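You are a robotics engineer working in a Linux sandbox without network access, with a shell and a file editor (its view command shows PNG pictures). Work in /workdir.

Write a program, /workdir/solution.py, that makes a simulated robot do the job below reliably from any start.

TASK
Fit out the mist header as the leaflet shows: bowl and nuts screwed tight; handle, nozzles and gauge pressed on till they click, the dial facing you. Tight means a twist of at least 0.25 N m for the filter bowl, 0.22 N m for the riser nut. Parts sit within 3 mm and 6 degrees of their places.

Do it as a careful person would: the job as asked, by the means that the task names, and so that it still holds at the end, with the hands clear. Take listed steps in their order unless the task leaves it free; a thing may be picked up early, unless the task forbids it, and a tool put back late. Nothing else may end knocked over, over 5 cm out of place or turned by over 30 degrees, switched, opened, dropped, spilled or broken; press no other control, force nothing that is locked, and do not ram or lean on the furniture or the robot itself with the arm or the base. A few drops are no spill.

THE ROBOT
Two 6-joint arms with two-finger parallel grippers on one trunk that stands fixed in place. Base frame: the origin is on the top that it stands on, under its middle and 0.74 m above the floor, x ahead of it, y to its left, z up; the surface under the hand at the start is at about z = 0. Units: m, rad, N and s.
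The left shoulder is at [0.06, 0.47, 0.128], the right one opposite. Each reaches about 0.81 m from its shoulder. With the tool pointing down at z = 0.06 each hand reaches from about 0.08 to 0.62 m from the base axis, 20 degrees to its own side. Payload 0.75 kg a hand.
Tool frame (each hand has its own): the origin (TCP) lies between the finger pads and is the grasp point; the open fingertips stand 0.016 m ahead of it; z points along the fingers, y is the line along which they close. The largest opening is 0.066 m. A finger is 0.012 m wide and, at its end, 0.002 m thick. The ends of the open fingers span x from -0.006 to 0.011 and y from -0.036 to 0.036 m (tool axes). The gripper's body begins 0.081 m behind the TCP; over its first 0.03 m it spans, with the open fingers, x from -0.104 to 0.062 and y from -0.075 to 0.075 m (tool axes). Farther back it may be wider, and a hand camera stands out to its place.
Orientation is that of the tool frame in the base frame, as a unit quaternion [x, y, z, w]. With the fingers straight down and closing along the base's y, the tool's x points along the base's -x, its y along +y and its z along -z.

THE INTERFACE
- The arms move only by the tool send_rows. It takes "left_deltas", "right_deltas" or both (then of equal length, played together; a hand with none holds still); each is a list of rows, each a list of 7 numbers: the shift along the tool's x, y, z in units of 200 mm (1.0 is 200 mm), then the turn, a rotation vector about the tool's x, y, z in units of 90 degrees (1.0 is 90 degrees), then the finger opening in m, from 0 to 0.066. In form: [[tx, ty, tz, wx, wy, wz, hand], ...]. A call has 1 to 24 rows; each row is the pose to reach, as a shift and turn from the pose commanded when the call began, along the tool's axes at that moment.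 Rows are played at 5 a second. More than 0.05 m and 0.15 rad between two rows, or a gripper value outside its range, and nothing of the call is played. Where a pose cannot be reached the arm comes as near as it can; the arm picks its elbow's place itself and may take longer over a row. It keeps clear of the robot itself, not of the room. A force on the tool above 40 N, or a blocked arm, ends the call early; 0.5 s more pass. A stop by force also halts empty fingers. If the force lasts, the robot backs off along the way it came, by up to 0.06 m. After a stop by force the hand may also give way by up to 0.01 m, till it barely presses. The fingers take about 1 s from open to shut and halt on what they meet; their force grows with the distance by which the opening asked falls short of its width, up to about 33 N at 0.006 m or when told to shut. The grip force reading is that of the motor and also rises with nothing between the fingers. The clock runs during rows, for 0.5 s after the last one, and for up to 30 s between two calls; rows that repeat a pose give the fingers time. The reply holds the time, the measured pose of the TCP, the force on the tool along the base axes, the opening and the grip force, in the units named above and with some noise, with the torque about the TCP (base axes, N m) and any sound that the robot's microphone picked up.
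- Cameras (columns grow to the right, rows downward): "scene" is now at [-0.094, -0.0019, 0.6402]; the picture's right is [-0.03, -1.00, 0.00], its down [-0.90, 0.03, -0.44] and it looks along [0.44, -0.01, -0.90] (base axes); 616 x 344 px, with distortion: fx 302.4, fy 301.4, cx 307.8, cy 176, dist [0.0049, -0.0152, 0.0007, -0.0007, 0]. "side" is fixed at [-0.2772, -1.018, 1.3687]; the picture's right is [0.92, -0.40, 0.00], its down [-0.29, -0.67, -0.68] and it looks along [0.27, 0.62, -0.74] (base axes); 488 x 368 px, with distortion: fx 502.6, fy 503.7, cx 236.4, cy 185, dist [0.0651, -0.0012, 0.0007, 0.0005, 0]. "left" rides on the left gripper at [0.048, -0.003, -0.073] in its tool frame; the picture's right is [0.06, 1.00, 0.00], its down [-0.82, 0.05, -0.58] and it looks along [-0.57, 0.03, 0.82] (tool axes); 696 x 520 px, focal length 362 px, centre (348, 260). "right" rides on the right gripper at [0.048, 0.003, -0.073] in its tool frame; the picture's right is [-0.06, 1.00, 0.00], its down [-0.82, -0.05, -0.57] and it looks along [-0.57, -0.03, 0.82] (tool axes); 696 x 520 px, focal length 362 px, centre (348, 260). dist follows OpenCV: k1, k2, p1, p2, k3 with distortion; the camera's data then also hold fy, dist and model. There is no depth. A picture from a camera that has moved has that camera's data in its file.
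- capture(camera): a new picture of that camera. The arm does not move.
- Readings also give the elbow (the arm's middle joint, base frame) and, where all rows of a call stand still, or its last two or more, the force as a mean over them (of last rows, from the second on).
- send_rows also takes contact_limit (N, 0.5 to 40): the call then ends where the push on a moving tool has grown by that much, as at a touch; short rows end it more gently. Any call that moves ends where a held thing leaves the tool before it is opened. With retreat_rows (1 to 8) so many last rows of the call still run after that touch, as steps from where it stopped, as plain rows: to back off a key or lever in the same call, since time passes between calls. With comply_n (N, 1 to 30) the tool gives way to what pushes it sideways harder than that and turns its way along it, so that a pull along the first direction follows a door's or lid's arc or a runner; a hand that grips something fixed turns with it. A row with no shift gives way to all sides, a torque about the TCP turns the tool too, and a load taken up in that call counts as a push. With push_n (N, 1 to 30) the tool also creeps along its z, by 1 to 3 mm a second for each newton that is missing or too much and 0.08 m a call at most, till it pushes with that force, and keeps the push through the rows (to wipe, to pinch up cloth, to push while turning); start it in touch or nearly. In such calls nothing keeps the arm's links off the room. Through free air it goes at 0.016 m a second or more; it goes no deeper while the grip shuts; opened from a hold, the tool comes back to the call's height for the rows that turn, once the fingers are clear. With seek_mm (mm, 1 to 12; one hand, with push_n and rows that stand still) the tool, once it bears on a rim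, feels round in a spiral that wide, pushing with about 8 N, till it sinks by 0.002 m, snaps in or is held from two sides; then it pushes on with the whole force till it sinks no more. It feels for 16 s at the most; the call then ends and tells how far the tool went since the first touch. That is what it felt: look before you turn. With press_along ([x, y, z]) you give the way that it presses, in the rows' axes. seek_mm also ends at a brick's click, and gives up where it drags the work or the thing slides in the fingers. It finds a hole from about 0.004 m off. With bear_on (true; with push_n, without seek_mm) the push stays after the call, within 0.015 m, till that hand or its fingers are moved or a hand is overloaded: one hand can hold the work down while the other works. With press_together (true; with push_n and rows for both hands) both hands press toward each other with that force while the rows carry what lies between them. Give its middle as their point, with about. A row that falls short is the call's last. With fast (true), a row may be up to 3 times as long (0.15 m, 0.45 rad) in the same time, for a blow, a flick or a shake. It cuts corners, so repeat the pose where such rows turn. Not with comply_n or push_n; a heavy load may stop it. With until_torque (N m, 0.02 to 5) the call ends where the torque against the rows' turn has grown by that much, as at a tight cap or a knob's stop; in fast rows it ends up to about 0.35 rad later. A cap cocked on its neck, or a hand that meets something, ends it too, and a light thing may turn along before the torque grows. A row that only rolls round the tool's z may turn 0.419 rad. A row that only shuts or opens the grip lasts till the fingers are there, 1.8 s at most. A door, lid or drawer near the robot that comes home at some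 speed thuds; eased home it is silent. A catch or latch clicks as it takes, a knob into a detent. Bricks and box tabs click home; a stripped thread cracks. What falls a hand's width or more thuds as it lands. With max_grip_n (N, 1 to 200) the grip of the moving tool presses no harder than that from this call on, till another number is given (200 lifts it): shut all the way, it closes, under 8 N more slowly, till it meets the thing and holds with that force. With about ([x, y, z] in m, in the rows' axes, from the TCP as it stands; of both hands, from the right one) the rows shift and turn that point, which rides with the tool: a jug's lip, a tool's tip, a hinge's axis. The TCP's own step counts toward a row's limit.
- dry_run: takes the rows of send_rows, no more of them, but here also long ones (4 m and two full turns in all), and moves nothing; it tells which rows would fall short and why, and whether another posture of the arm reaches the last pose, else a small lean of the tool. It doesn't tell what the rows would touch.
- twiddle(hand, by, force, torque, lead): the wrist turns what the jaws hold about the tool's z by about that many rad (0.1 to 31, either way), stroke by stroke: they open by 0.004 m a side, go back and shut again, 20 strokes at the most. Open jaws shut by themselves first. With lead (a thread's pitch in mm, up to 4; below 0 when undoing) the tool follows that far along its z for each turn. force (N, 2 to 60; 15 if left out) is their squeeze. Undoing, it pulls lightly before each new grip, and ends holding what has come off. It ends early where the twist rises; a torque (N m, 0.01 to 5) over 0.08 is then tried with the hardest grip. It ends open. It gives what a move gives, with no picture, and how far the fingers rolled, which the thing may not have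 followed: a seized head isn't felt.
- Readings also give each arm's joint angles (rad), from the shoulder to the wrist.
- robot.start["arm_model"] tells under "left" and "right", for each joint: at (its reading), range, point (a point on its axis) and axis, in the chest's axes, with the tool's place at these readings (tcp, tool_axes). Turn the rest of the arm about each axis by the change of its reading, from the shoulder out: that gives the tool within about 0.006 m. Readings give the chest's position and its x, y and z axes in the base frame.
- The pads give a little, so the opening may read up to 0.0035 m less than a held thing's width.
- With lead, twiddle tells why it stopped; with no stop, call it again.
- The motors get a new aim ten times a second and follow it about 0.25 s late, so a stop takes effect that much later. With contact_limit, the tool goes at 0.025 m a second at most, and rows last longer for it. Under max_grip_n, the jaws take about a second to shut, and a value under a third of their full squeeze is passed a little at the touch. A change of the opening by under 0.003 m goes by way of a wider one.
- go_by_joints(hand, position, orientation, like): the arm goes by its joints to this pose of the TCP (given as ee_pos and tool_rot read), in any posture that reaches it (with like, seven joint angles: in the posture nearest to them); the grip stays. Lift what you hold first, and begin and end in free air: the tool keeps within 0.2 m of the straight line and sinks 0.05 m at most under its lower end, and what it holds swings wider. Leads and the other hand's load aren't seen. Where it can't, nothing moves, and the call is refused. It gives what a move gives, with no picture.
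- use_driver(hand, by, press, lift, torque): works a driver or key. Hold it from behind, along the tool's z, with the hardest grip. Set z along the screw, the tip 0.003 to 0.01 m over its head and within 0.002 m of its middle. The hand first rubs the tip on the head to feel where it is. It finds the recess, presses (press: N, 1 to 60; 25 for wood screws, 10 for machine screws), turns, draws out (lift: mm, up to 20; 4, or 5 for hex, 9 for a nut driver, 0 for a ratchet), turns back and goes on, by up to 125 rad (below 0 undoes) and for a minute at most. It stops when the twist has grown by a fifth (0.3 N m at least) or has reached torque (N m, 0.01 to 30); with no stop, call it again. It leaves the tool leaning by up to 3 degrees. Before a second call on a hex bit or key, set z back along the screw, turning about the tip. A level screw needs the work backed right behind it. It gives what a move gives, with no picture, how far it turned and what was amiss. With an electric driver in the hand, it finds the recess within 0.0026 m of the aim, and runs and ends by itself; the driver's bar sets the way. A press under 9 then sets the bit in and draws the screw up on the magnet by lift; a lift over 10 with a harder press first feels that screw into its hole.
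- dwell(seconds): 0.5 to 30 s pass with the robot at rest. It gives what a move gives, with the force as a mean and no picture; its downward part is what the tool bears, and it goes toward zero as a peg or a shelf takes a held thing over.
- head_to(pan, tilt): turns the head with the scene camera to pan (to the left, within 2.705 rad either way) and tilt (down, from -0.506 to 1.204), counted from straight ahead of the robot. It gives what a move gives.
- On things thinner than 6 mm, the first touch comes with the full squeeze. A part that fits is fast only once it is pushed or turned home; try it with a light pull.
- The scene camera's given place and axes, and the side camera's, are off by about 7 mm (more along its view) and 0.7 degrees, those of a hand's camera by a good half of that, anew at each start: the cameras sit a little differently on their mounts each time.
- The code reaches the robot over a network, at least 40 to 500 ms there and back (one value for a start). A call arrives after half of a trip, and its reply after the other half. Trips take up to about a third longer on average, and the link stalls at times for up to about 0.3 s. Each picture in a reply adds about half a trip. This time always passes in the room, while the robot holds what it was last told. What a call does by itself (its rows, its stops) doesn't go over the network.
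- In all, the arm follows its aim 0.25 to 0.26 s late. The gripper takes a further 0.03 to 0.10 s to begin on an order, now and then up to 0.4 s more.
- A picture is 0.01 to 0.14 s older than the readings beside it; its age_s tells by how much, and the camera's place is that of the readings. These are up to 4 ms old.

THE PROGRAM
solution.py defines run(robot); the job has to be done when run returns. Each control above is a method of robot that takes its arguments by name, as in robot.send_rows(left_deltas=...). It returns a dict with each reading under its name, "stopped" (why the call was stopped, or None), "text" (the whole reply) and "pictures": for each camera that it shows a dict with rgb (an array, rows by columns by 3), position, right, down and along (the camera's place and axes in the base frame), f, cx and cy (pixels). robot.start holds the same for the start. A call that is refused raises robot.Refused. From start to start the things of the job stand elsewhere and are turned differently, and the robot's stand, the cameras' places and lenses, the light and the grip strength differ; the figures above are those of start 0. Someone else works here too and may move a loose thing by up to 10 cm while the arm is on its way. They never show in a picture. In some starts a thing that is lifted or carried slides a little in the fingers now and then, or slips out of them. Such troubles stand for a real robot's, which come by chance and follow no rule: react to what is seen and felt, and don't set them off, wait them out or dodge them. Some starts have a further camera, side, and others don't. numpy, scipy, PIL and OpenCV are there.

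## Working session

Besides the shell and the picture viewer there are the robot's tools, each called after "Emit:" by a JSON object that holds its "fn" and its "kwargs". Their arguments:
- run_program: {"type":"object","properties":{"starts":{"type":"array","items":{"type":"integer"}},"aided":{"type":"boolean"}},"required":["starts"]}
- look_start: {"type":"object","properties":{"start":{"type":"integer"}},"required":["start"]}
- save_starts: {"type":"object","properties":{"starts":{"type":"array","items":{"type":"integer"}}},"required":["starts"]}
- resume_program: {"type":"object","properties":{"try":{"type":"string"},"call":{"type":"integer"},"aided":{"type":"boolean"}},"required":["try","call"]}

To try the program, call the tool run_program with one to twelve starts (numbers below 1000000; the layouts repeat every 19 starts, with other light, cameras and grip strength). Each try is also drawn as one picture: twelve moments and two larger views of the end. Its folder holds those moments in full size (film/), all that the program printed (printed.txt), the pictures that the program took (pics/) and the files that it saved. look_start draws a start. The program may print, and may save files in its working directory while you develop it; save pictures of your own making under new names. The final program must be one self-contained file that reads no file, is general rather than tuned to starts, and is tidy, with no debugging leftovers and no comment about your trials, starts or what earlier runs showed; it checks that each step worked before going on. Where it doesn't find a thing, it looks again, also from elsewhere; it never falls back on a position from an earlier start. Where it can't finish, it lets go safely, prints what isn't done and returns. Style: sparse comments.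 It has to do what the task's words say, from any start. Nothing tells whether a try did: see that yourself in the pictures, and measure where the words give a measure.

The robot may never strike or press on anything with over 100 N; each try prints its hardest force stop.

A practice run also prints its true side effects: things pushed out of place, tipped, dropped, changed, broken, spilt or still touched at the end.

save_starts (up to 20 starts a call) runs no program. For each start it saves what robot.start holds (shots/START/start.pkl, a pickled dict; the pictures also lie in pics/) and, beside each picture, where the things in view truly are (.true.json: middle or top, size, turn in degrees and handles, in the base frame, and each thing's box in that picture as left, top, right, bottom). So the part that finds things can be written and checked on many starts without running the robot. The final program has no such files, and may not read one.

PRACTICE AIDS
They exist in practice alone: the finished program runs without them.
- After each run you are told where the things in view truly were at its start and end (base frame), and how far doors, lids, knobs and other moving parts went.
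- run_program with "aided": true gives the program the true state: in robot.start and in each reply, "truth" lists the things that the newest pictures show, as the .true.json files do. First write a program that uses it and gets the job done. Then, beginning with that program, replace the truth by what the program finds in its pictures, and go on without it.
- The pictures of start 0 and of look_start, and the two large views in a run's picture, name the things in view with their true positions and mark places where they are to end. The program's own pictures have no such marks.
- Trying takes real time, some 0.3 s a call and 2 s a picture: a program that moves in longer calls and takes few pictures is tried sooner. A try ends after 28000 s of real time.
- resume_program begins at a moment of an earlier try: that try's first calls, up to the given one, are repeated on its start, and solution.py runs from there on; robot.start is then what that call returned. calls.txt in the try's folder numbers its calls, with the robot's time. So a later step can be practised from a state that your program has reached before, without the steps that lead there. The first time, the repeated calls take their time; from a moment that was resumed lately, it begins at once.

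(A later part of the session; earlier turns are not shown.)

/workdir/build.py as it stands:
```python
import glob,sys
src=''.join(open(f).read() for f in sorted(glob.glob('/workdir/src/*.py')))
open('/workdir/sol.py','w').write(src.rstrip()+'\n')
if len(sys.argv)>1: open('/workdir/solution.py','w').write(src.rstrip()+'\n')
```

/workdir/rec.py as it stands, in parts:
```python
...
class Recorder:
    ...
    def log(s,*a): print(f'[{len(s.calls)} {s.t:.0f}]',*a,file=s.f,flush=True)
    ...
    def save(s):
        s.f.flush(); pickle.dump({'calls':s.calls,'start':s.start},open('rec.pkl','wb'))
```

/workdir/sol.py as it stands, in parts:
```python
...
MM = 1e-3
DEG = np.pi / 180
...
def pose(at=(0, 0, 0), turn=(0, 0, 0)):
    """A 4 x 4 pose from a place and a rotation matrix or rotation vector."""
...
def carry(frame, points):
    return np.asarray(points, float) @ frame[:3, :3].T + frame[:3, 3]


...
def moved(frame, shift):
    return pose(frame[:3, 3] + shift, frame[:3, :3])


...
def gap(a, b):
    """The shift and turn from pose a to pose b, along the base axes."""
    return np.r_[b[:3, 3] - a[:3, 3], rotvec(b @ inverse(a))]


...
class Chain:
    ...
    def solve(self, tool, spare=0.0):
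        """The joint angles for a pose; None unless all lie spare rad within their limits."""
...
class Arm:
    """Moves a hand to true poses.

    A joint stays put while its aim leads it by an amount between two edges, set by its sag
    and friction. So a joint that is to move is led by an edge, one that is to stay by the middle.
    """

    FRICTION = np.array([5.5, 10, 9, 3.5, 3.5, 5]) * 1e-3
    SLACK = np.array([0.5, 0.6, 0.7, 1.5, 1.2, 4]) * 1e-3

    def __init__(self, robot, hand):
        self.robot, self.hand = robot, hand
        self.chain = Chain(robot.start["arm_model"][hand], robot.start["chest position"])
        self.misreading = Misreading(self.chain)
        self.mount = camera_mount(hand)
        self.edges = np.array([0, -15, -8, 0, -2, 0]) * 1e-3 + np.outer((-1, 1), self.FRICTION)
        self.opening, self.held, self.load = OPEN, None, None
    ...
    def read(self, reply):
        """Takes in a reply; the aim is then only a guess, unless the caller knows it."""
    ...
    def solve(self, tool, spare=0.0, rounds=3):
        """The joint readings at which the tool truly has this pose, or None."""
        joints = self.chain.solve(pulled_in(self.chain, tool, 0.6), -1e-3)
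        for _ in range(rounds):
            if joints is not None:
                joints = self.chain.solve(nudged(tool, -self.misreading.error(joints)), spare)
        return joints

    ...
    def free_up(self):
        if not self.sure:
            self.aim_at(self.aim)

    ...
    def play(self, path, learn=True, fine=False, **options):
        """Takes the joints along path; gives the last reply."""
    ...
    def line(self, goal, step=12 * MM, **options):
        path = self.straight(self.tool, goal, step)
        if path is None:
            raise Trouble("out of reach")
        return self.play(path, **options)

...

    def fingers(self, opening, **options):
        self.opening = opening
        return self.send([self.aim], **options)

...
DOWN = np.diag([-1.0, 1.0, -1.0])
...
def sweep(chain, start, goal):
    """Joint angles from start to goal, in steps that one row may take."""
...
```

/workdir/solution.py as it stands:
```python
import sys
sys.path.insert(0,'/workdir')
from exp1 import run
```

Emit:
{"fn": "run_program", "kwargs": {"starts": [2,6], "aided": true}}

```text
start 2: the program crashed; ended at 83 s after 81 calls; force stops 0; side effects: none; picture: runs/010_start2/film.png
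truly, at the start (base frame, m): filter seal middle [0.211, 0.289, 0.021], turned -101.0 degrees; filter screen middle [0.332, 0.108, 0.039], turned -164.0 degrees; riser middle [0.284, -0.149, 0.056], turned -91.0 degrees; riser middle [0.283, -0.194, 0.056], turned -91.0 degrees; riser middle [0.283, -0.239, 0.056], turned -91.0 degrees; valve handle middle [0.307, 0.317, 0.01], turned 109.0 degrees; filter bowl middle [0.172, 0.173, 0.043], turned -28.0 degrees; pressure gauge middle [0.18, -0.088, 0.04], turned 16.0 degrees; riser nut middle [0.555, -0.24, 0.01], turned -138.0 degrees; mist nozzle middle [0.345, -0.449, 0.016], turned -25.0 degrees; riser nut middle [0.16, -0.34, 0.01], turned 70.0 degrees; mist nozzle middle [0.174, -0.254, 0.016], turned -45.0 degrees; riser nut middle [0.399, -0.393, 0.01], turned -30.0 degrees; mist nozzle middle [0.464, -0.246, 0.016], turned -46.0 degrees; leaflet middle [0.604, 0.085, 0.133], turned -101.0 degrees; fittings block middle [0.283, -0.159, 0.011], turned -91.0 degrees
truly, at the end (base frame, m): filter seal middle [0.211, 0.289, 0.021], turned -101.0 degrees; filter screen middle [0.332, 0.108, 0.039], turned -164.0 degrees; riser middle [0.284, -0.149, 0.056], turned -91.0 degrees; riser middle [0.283, -0.194, 0.056], turned -91.0 degrees; riser middle [0.283, -0.239, 0.056], turned -91.0 degrees; valve handle middle [0.307, 0.317, 0.01], turned 109.0 degrees; filter bowl middle [0.172, 0.173, 0.043], turned -28.0 degrees; pressure gauge middle [0.18, -0.088, 0.04], turned 16.0 degrees; riser nut middle [0.555, -0.24, 0.01], turned -138.0 degrees; mist nozzle middle [0.345, -0.449, 0.016], turned -25.0 degrees; riser nut middle [0.16, -0.34, 0.01], turned 70.0 degrees; mist nozzle middle [0.174, -0.254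, 0.016], turned -45.0 degrees; riser nut middle [0.399, -0.393, 0.01], turned -30.0 degrees; mist nozzle middle [0.464, -0.246, 0.016], turned -46.0 degrees; leaflet middle [0.604, 0.085, 0.133], turned -101.0 degrees; fittings block middle [0.283, -0.159, 0.011], turned -91.0 degrees
Traceback (most recent call last):
  File "/workdir/exp1.py", line 9, in run
    a.play(sweep(a.chain,a.joints,a.chain.solve(moved(g,Z*.012+rng.normal(size=3)*.003*(1,1,0)))))
           ~~~~~^^^^^^^^^^^^^^^^^^^^^^^^^^^^^^^^^^^^^^^^^^^^^^^^^^^^^^^^^^^^^^^^^^^^^^^^^^^^^^^^^
  File "/workdir/sol.py", line 940, in sweep
    path = start + np.linspace(0, 1, 9)[:, None] * (goal - start)
                                                    ~~~~~^~~~~~~
TypeError: unsupported operand type(s) for -: 'NoneType' and 'float'

start 6: the program crashed; ended at 80 s after 81 calls; force stops 0; side effects: none; picture: runs/010_start6/film.png
truly, at the start (base frame, m): filter seal middle [0.092, 0.282, 0.021], turned -63.0 degrees; filter screen middle [0.097, 0.196, 0.039], turned 126.0 degrees; riser middle [0.175, -0.118, 0.056], turned -102.0 degrees; riser middle [0.166, -0.162, 0.056], turned -102.0 degrees; riser middle [0.156, -0.206, 0.056], turned -102.0 degrees; valve handle middle [0.401, 0.251, 0.01], turned 131.0 degrees; filter bowl middle [0.181, 0.093, 0.043], turned 55.0 degrees; pressure gauge middle [0.028, 0.185, 0.04], turned -121.0 degrees; riser nut middle [0.161, -0.3, 0.01], turned 145.0 degrees; mist nozzle middle [0.383, -0.123, 0.016], turned 29.0 degrees; riser nut middle [-0.005, -0.322, 0.01], turned 17.0 degrees; mist nozzle middle [0.263, -0.242, 0.016], turned 67.0 degrees; riser nut middle [0.095, 0.042, 0.01], turned 166.0 degrees; mist nozzle middle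 [0.419, -0.161, 0.016], turned -88.0 degrees; fittings block middle [0.173, -0.128, 0.011], turned -102.0 degrees; leaflet middle [0.554, 0.115, 0.133], turned -93.0 degrees
truly, at the end (base frame, m): filter seal middle [0.092, 0.282, 0.021], turned -63.0 degrees; filter screen middle [0.097, 0.196, 0.039], turned 126.0 degrees; riser middle [0.175, -0.118, 0.056], turned -102.0 degrees; riser middle [0.166, -0.162, 0.056], turned -102.0 degrees; riser middle [0.156, -0.206, 0.056], turned -102.0 degrees; valve handle middle [0.401, 0.251, 0.01], turned 131.0 degrees; filter bowl middle [0.181, 0.093, 0.043], turned 55.0 degrees; pressure gauge middle [0.028, 0.185, 0.04], turned -121.0 degrees; riser nut middle [0.161, -0.3, 0.01], turned 145.0 degrees; mist nozzle middle [0.383, -0.123, 0.016], turned 29.0 degrees; riser nut middle [-0.005, -0.322, 0.01], turned 17.0 degrees; mist nozzle middle [0.263, -0.242, 0.016], turned 67.0 degrees; riser nut middle [0.095, 0.042, 0.01], turned 166.0 degrees; mist nozzle middle [0.419, -0.161, 0.016], turned -88.0 degrees; leaflet middle [0.554, 0.115, 0.133], turned -93.0 degrees; fittings block middle [0.173, -0.128, 0.011], turned -102.0 degrees
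Traceback (most recent call last):
  File "/workdir/exp1.py", line 9, in run
    a.play(sweep(a.chain,a.joints,a.chain.solve(moved(g,Z*.012+rng.normal(size=3)*.003*(1,1,0)))))
           ~~~~~^^^^^^^^^^^^^^^^^^^^^^^^^^^^^^^^^^^^^^^^^^^^^^^^^^^^^^^^^^^^^^^^^^^^^^^^^^^^^^^^^
  File "/workdir/sol.py", line 940, in sweep
    path = start + np.linspace(0, 1, 9)[:, None] * (goal - start)
                                                    ~~~~~^~~~~~~
TypeError: unsupported operand type(s) for -: 'NoneType' and 'float'
```

```bash
cd /workdir && cat runs/010_start2/log.txt; echo; cat runs/010_start6/log.txt
```

```text
[9 10] [ 2.4  0.2 -0.4] [ 0.7 -1.6 -0.5] [-0.9 -0.8 -0.7] [ 0.1  0.6 -0. ] [ 0.2 -0.7  0.2] [0.1 0.6 1.1] [0.  0.5 0.4] [4.2 9.4 9.3 3.2 3.3 5.5]
[17 18] [ 1.1  0.1 -1. ] [ 0.8 -0.5  1.8] [-0.1 -0.4 -1.8] [0.  0.6 0.6] [ 0.4 -1.8  0.7] [-0.9  0.2  0.6] [ 0.2  0.9 -1.2] [ 4.3 10.5  7.5  2.1  2.7  5.5]
[25 26] [ 0.5 -0.4 -0.1] [-1.3  0.8 -0.4] [-0.6  0.2  0.9] [-0.1  0.3 -0. ] [ 0.7 -0.5 -0.1] [ 0.1 -0.1 -2. ] [-0.7  0.2  0.5] [4.4 7.8 8.7 2.2 4.9 5.5]
[33 34] [ 0.1 -0.6  1.4] [ 0.1  0.4 -3. ] [-0.5  0.6 -0.3] [ 1.  -0.8 -0.3] [-0.1  0.5  0.4] [-0.7  0.6 -0.6] [-0.8  0.4 -0.4] [3.9 7.7 7.1 2.1 2.1 7.2]
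[41 42] [-2.3 -2.3 -2. ] [1.  0.2 0.7] [0.9 0.1 0.4] [-0.8 -0.  -0.2] [-0.3 -0.3 -2.4] [-0.5 -0.  -0.2] [-0.8  0.1  1.6] [4.6 8.6 8.1 2.1 2.6 6.4]
[49 50] [-0.4 -0.6  0.9] [ 0.4 -0.5 -0.1] [ 0.2  0.6 -0.2] [-0.5 -0.6  0.1] [ 0.2  0.7 -0.1] [-0.2  0.1 -0.7] [ 0.1 -0.5  1.1] [ 4.6 10.1  5.4  2.2  2.1  6.6]
[57 59] [-0.2  1.6  2.5] [-0.7  0.2  0.8] [ 0.8 -0.4 -0.7] [ 1.3 -1.1 -5. ] [-0.5  0.4 -0.4] [-0.3  0.2  2. ] [ 0.  -0.4 -0.2] [ 5.  13.4  5.4  3.3  2.1  6.2]
[65 67] [-1.9 -0.1 -0.4] [ 1.2 -0.8 -0.6] [-0.7  0.4  1.2] [-0.8  0.5  0.4] [ 0.4  0.7 -3.2] [-0.7  0.8  1.5] [-0.7 -0.5 -0.7] [ 4.3 13.3  6.1  2.1  2.1  7.8]
[73 75] [-2.  -1.1 -0.3] [-0.5 -0.3  0.1] [ 0.8 -0.5 -2.5] [-0.2  0.9  1.5] [-1.   1.3  5.2] [1.  0.2 0. ] [ 0.3 -0.3 -0.4] [4.1 9.1 5.4 2.1 2.1 6.3]
[81 83] [-0.6  1.4  1. ] [-0.2  0.   1.9] [ 0.   1.5 -5.7] [-0.6 -0.1  4.9] [ 1.5 -0.6 -1. ] [-1.4  0.1 -0.3] [ 0.1 -0.2  0.2] [ 4.3 15.9  8.6  2.1  5.4  6.3]

[9 9] [2.6 1.3 1.2] [ 1.9 -0.8  1.1] [-1.2 -0.9 -2.2] [ 0.2  0.5 -1.4] [-0.3  1.1  0.2] [-1.  -0.5 -0.1] [ 0.3 -0.4  0.1] [ 3.3 10.7  6.1  3.2  2.1  4.3]
[17 17] [-0.   1.1 -0.9] [-0.8 -0.1  1.6] [ 0.9 -1.3  0.2] [-0.1  1.2 -0.1] [ 0.2 -0.3  0.6] [-0.2 -1.1  1. ] [-0.2 -0.6 -0.5] [ 4.2 11.   9.3  4.7  3.8  4. ]
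[25 24] [-0.2  0.9 -0.4] [ 0.  -0.8  0.8] [ 1.8 -0.8  0.6] [-0.2  0.9 -0.4] [-0.5  0.3 -0.5] [ 0.4 -0.5 -0.6] [0.  0.2 1. ] [ 4.8 11.   8.8  3.5  3.   4. ]
[33 32] [-0.3  0.6  0.1] [0.9 0.3 1.2] [-0.6 -0.4 -0.9] [-0.3  0.5 -0.2] [ 1.1 -0.4  1.1] [-1.   0.6 -1.5] [-0.3 -0.1  1.5] [4.2 8.8 9.5 2.1 2.1 5.6]
[41 40] [ 1.1  0.4 -1.3] [ 0.  -0.4  1.3] [-0.5  0.4 -0.7] [ 0.8  0.9 -0.3] [ 1.  -0.7  1. ] [-0.8 -0.  -0. ] [1.  0.9 0.3] [ 4.5 10.5  5.7  2.1  2.1  6.3]
[49 47] [-0.9 -0.2 -2.2] [ 0.4  0.  -0.2] [ 0.1  0.  -1.8] [ 0.1 -0.2  1.1] [ 1.  -0.6  0.3] [-1.5  0.5 -2.6] [0.5 0.8 0.3] [6.7 9.7 9.  2.1 2.1 6.3]
[57 56] [-3.3 -1.3  3.2] [-0.7 -0.5  0.9] [-0.6  0.1 -0.8] [-0.4  0.5  1.4] [ 0.4 -0.5 -1.1] [ 0.  -0.1  0.1] [-0.5  0.6 -2. ] [ 3.9 17.  15.3  2.8  5.9  8.5]
[65 64] [-0.8 -0.7  3.2] [ 1.1  0.3 -0.7] [-0.3  1.8 -1.5] [-0.8  1.5 -1.1] [-0.9 -0.3  1. ] [ 0.3 -1.2  3.2] [ 0.5  0.8 -0.6] [ 5.4 15.6 10.7  2.6  3.6  5. ]
[73 72] [-2.3 -1.7  0.1] [-0.2  0.2 -1.1] [ 0.8 -0.7  3.6] [ 0.1 -0.2  0.9] [-1.2  0.3 -6.4] [-0.2  0.2 -1. ] [-0.2 -0.2  1. ] [ 4.5 15.   5.4  3.7  3.2  5.1]
[81 79] [-1.1  0.  -2.7] [-0.9 -0.3 -0.4] [ 1.1  0.6 -0.5] [-0.4 -0.   0.3] [0.  0.2 0.1] [0.4 0.3 0. ] [ 0.8 -0.  -2.6] [4.8 9.3 6.1 2.4 3.4 5.1]
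```

```bash
cd /workdir && python3 - <<'E'
s=open('/workdir/src/i_arm.py').read()
s=s.replace('''    def fingers(self, opening''','''    def inch(self, point, shift, fine=False, **options):
        """Shifts a point of the tool a little: by the wrist alone, and by the shoulder for height."""
        tool, jacobian = self.chain.jacobian(self.joints)
        slope = jacobian[:3] + np.cross(jacobian[3:].T, tool[:3, :3] @ point).T
        used, step = [3, 4, 1][:len(shift)], np.zeros(6)
        step[used] = np.linalg.solve(slope[:len(shift), used], shift)
        return self.play([self.joints + step], fine=fine, **options)

    def fingers(self, opening''').replace("SLACK = np.array([0.5, 0.6, 0.7, 1.5, 1.2, 4])","SLACK = np.array([1, 1, 1, 0.9, 0.9, 5])")
open('/workdir/src/i_arm.py','w').write(s)
E
python3 build.py; cat > exp1.py <<'E'
from sol import *
from rec import Recorder
def run(robot):
    R=Recorder(robot); a=Arm(R,'left'); a.free_up(); rng=np.random.default_rng(1)
    fine=R.n in (2,17); P=np.array([0,0,.03])
    for p in ((0.2,0.12,0.16),(0.39,0.05,0.175)):
        g=pose(p,DOWN); G=carry(g,P)
        for k in range(6):
            a.play(sweep(a.chain,a.joints,a.chain.solve(moved(g,Z*.012+rng.normal(size=3)*.003*(1,1,0)))))
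            e=[]
            a.line(g,step=.005); e.append((G-carry(a.tool,P))/MM)
            for i in range(4):
                a.inch(P,(G-carry(a.tool,P))[:2],fine=fine); e.append((G-carry(a.tool,P))/MM)
            for i in range(1,3):
                GG=G-Z*.003*i; a.inch(P,GG-carry(a.tool,P),fine=fine); e.append((GG-carry(a.tool,P))/MM)
            R.log(*e,gap(a.tool,g)[3:]/DEG,np.diff(a.edges,axis=0)[0]*500)
    R.save()
E
```

```text
(no output)
```

Emit:
{"fn": "run_program", "kwargs": {"starts": [2,6], "aided": true}}

```text
start 2: the program ran to its end; ended at 104 s after 97 calls; force stops 0; side effects: none; picture: runs/011_start2/film.png
truly, at the start (base frame, m): filter seal middle [0.211, 0.289, 0.021], turned -101.0 degrees; filter screen middle [0.332, 0.108, 0.039], turned -164.0 degrees; riser middle [0.284, -0.149, 0.056], turned -91.0 degrees; riser middle [0.283, -0.194, 0.056], turned -91.0 degrees; riser middle [0.283, -0.239, 0.056], turned -91.0 degrees; valve handle middle [0.307, 0.317, 0.01], turned 109.0 degrees; filter bowl middle [0.172, 0.173, 0.043], turned -28.0 degrees; pressure gauge middle [0.18, -0.088, 0.04], turned 16.0 degrees; riser nut middle [0.555, -0.24, 0.01], turned -138.0 degrees; mist nozzle middle [0.345, -0.449, 0.016], turned -25.0 degrees; riser nut middle [0.16, -0.34, 0.01], turned 70.0 degrees; mist nozzle middle [0.174, -0.254, 0.016], turned -45.0 degrees; riser nut middle [0.399, -0.393, 0.01], turned -30.0 degrees; mist nozzle middle [0.464, -0.246, 0.016], turned -46.0 degrees; leaflet middle [0.604, 0.085, 0.133], turned -101.0 degrees; fittings block middle [0.283, -0.159, 0.011], turned -91.0 degrees
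truly, at the end (base frame, m): filter seal middle [0.211, 0.289, 0.021], turned -101.0 degrees; filter screen middle [0.332, 0.108, 0.039], turned -164.0 degrees; riser middle [0.284, -0.149, 0.056], turned -91.0 degrees; riser middle [0.283, -0.194, 0.056], turned -91.0 degrees; riser middle [0.283, -0.239, 0.056], turned -91.0 degrees; valve handle middle [0.307, 0.317, 0.01], turned 109.0 degrees; filter bowl middle [0.172, 0.173, 0.043], turned -28.0 degrees; pressure gauge middle [0.18, -0.088, 0.04], turned 16.0 degrees; riser nut middle [0.555, -0.24, 0.01], turned -138.0 degrees; mist nozzle middle [0.345, -0.449, 0.016], turned -25.0 degrees; riser nut middle [0.16, -0.34, 0.01], turned 70.0 degrees; mist nozzle middle [0.174, -0.254, 0.016], turned -45.0 degrees; riser nut middle [0.399, -0.393, 0.01], turned -30.0 degrees; mist nozzle middle [0.464, -0.246, 0.016], turned -46.0 degrees; leaflet middle [0.604, 0.085, 0.133], turned -101.0 degrees; fittings block middle [0.283, -0.159, 0.011], turned -91.0 degrees

start 6: the program ran to its end; ended at 100 s after 97 calls; force stops 0; side effects: none; picture: runs/011_start6/film.png
truly, at the start (base frame, m): filter seal middle [0.092, 0.282, 0.021], turned -63.0 degrees; filter screen middle [0.097, 0.196, 0.039], turned 126.0 degrees; riser middle [0.175, -0.118, 0.056], turned -102.0 degrees; riser middle [0.166, -0.162, 0.056], turned -102.0 degrees; riser middle [0.156, -0.206, 0.056], turned -102.0 degrees; valve handle middle [0.401, 0.251, 0.01], turned 131.0 degrees; filter bowl middle [0.181, 0.093, 0.043], turned 55.0 degrees; pressure gauge middle [0.028, 0.185, 0.04], turned -121.0 degrees; riser nut middle [0.161, -0.3, 0.01], turned 145.0 degrees; mist nozzle middle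 [0.383, -0.123, 0.016], turned 29.0 degrees; riser nut middle [-0.005, -0.322, 0.01], turned 17.0 degrees; mist nozzle middle [0.263, -0.242, 0.016], turned 67.0 degrees; riser nut middle [0.095, 0.042, 0.01], turned 166.0 degrees; mist nozzle middle [0.419, -0.161, 0.016], turned -88.0 degrees; fittings block middle [0.173, -0.128, 0.011], turned -102.0 degrees; leaflet middle [0.554, 0.115, 0.133], turned -93.0 degrees
truly, at the end (base frame, m): filter seal middle [0.092, 0.282, 0.021], turned -63.0 degrees; filter screen middle [0.097, 0.196, 0.039], turned 126.0 degrees; riser middle [0.175, -0.118, 0.056], turned -102.0 degrees; riser middle [0.166, -0.162, 0.056], turned -102.0 degrees; riser middle [0.156, -0.206, 0.056], turned -102.0 degrees; valve handle middle [0.401, 0.251, 0.01], turned 131.0 degrees; filter bowl middle [0.181, 0.093, 0.043], turned 55.0 degrees; pressure gauge middle [0.028, 0.185, 0.04], turned -121.0 degrees; riser nut middle [0.161, -0.3, 0.01], turned 145.0 degrees; mist nozzle middle [0.383, -0.123, 0.016], turned 29.0 degrees; riser nut middle [-0.005, -0.322, 0.01], turned 17.0 degrees; mist nozzle middle [0.263, -0.242, 0.016], turned 67.0 degrees; riser nut middle [0.095, 0.042, 0.01], turned 166.0 degrees; mist nozzle middle [0.419, -0.161, 0.016], turned -88.0 degrees; leaflet middle [0.554, 0.115, 0.133], turned -93.0 degrees; fittings block middle [0.173, -0.128, 0.011], turned -102.0 degrees
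```

```bash
cd /workdir && cat runs/011_start2/log.txt; echo; cat runs/011_start6/log.txt
```

```text
[9 10] [ 0.4  0.7 -1.1] [ 0.3 -1.6 -0.2] [ 0.  -0.2 -0.6] [-0.1  0.2 -0.6] [-0.1  0.3 -0.8] [ 0.4 -0.3 -1. ] [-0.4  0.5  0.3] [-1.2 -0.5  0. ] [ 5.6  9.3 10.2  3.5  2.9  7.7]
[17 19] [-0.2  0.8 -2.2] [ 0.9 -2.  -2. ] [-0.3  0.9 -2.5] [ 0.2 -0.2 -2.5] [-0.2  0.8 -2.7] [-0.4 -0.2  1.9] [-0.7  0.1 -0.6] [-0.7 -0.3  0.1] [3.3 8.8 6.4 4.  2.1 3. ]
[25 27] [-0.5  1.  -0.1] [-0.3  0.1  0.5] [0.6 0.2 0.6] [-0.6  0.3  0.5] [-0.1 -0.7  1.2] [ 0.5  0.7 -1.1] [ 0.3 -1.5  0.5] [-1.1 -0.9 -0.3] [ 3.3 12.1  9.1  2.4  2.4  4.8]
[33 36] [ 0.6 -0.9  2.9] [ 1.3 -1.   3.1] [0.7 0.1 3. ] [-1.1  0.8  2.8] [ 1.1 -0.9  2.8] [-1.1  0.6 -0.6] [ 0.6  1.3 -2. ] [ 0.2 -0.3  0.4] [ 3.3 10.8 10.   2.1  4.2  4.8]
[41 44] [-1.4  0.5  0.1] [ 0.5 -0.5  0.5] [0.1 1.  0.5] [ 0.6 -1.   0.5] [0.1 0.3 0.4] [ 0.1 -0.3  0.7] [-0.2  0.4 -0.1] [-0.8 -0.4 -0.1] [ 6.6 10.3  7.4  5.   2.1  7. ]
[49 52] [ 1.  -0.3  0.8] [ 0.2 -0.9  1.5] [-0.1  0.3  1.4] [ 0.3 -0.4  1.3] [-0.1  0.2  1.2] [-0.7  1.  -1.6] [ 0.3 -0.9  1.5] [-0.9 -0.5 -0. ] [ 6.2 11.5  6.8  2.1  2.1  7. ]
[57 62] [2.2 1.1 0.7] [ 0.9 -0.9 -0.4] [-1.   0.2 -1.7] [ 1.3 -1.3 -2.7] [-0.6  0.9 -3.1] [-0.8 -0.4 -1.4] [-0.1 -0.5  1.1] [-0.9 -0.2 -0.1] [6.2 9.9 6.8 2.7 2.1 7. ]
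[65 70] [ 0.6 -1.   2.7] [-0.6  1.   2.6] [-0.4  0.7  2.3] [ 0.1 -1.  -1.7] [-1.5  1.5 -4.5] [-0.7  2.  -4. ] [-0.3 -0.3 -0.3] [-0.8 -0.5 -0.1] [ 7.1 16.   5.4  2.1  3.2  8.5]
[73 79] [-2.8  0.9 -2.2] [-0.6 -0.7 -3.7] [ 0.8 -0.4 -4.8] [-1.5 -0.8 -5. ] [-0.1  0.2 -4.5] [ 0.6 -0.5  0.3] [-1.2  1.4 -0.5] [-0.1 -0.7  0.1] [ 3.3 15.3 10.1  2.2  2.1  3.8]
[81 88] [ 1.1 -0.7  0. ] [ 0.  -0.1 -0.1] [-0.1 -1.3 -3.7] [ 0.8 -0.3 -8.9] [ -1.6   1.4 -14.6] [-0.5  0.9 -3.3] [ 0.5 -0.5  0.9] [-1.1 -1.   0.2] [ 4.1 12.8  5.4  3.   4.4  3.8]
[89 96] [-2.2  2.6 -2.8] [ 1.6 -2.1 -1.1] [-0.7  0.4  3.4] [ 2.7 -1.3  7.9] [ 0.6 -2.2  9. ] [ 1.7 -1.4  2.1] [-0.9  0.7  2.7] [ 0.  -0.1  0.2] [ 4.1 13.2  5.4  2.4  2.1  3.8]
[97 104] [ 0.9  1.6 -2.6] [ 0.8 -1.2 -1.2] [-1.6  1.5  2.9] [ 0.9 -1.2  3.5] [ 0.2 -0.5  4.4] [ 0.5 -0.7 -2.1] [ 1.1 -1.6  4.1] [-1.6 -0.5  0.3] [ 3.3 10.2 15.3  2.3  5.9  3.8]

[9 10] [-0.2 -0.4  0.9] [ 0.5 -0.1  1.2] [ 0.3 -0.1  1.2] [ 0.2 -0.1  1.1] [ 0.2 -0.1  1.1] [ 0.1 -0.1 -0. ] [-0.1  0.6 -0.3] [-0.1 -0.2 -0.2] [ 6.4 12.5  5.4  2.8  2.6  4.2]
[17 18] [-0.5  0.4  0.6] [ 0.2 -0.4  0.9] [ 0.3 -0.6  0.9] [ 0.4 -0.8  0.8] [0.5 1.7 0.7] [0.7 0.3 0.6] [-0.5 -0.3  0.6] [-1.  -0.2 -0.5] [5.9 7.3 6.4 2.9 3.2 5.9]
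[25 26] [-0.4  1.1 -0.2] [-0.4 -1.   0.7] [ 0.2 -0.6  0.7] [-0.7  0.3  0.6] [-0.1 -0.5  0.9] [-0.1 -0.4 -0.7] [-0.3 -0.   1.3] [-0.8 -0.1 -0.3] [ 7.3 12.1  5.4  4.1  2.1  4.1]
[33 34] [-0.1  1.1  0.1] [-0.5  0.3  0.3] [ 0.  -0.5  0.2] [0.3 0.2 0.2] [0.4 0.2 0.1] [0.4 0.3 0.4] [-1.2  0.7 -1.4] [-0.8  0.2  0.1] [ 5.  10.8  8.7  2.1  2.1  6. ]
[41 42] [0.1 0.1 1.1] [0.5 0.5 1.3] [0.5 0.5 1.3] [-0.1 -0.3  1.3] [0.5 0.3 1.4] [ 0.6  0.4 -0.9] [-1.  -0.   0.3] [-0.6 -0.1 -0. ] [ 4.2 12.4  6.8  2.1  2.4  6.8]
[49 50] [-0.5  0.1  0.2] [ 0.4 -0.7  0.3] [-0.4  1.   0.5] [0.2 0.5 0.4] [-0.  -0.9  0.3] [-0.2  0.2 -2.3] [ 0.8 -0.5  1.6] [-1.2 -0.9 -0.2] [ 5.5 10.3  9.7  2.4  2.1  6.8]
[57 60] [2.9 1.6 4.5] [-0.7  0.5  2.8] [0.1 0.4 2.6] [0.1 0.4 2.6] [ 0.5 -1.6  2.5] [-0.2  0.8 -0.5] [-0.6  0.7 -1.4] [-0.9  0.4  0. ] [ 3.3 17.  12.3  2.1  5.5  6.8]
[65 67] [-0.7 -0.8  3. ] [ 1.3 -0.5  3.7] [-0.2  0.3  3.7] [ 0.1 -0.9  3.4] [ 0.1 -0.9  3.2] [ 0.2  1.  -0. ] [-0.1  0.4 -1.3] [ 0.1 -0.5 -0. ] [ 4.  17.   5.4  2.8  2.8  8. ]
[73 76] [-1.3  0.1 -2. ] [-0.2 -0.8 -2. ] [-0.2 -0.8 -2.1] [ 1.2  0.3 -2.1] [-0.4 -0.9 -2.4] [0.3 0.2 0.7] [ 0.6 -0.6 -0.5] [-0.5 -0.5 -0.3] [ 3.5 12.7  5.4  2.9  4.1  7.3]
[81 84] [-0.6 -0.3  2.7] [-1.3  0.1  6.6] [ 1.6 -0.2  8.7] [-0.7  1.1  8.6] [ 1.6 -2.1  9.5] [-1.2  1.2 -2.9] [ 0.8 -1.1 -3.4] [ 0.   0.  -0.2] [ 4.4 12.7  6.7  2.1  2.1  7.3]
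[89 91] [-0.9 -0.5  0.4] [0.5 0.4 1.2] [-1.  -0.6  3.1] [0.  0.4 3.8] [ 0.1 -0.1  4.4] [-0.4  0.5 -1.2] [ 1.1 -0.6 -1.4] [-0.1 -0.6  0.3] [ 4.4 13.1  6.7  2.7  2.1  7.3]
[97 100] [-0.9  0.6  0.1] [ 1.2 -0.4 -1.4] [-0.5  0.6 -3.5] [-0.4  0.5 -3.7] [-0.4  0.5 -3.8] [-0.   0.  -1.5] [-1.1  1.4 -0.5] [-0.3 -0.4  0.2] [ 5.1 15.5  7.6  2.1  5.9  7.3]
```

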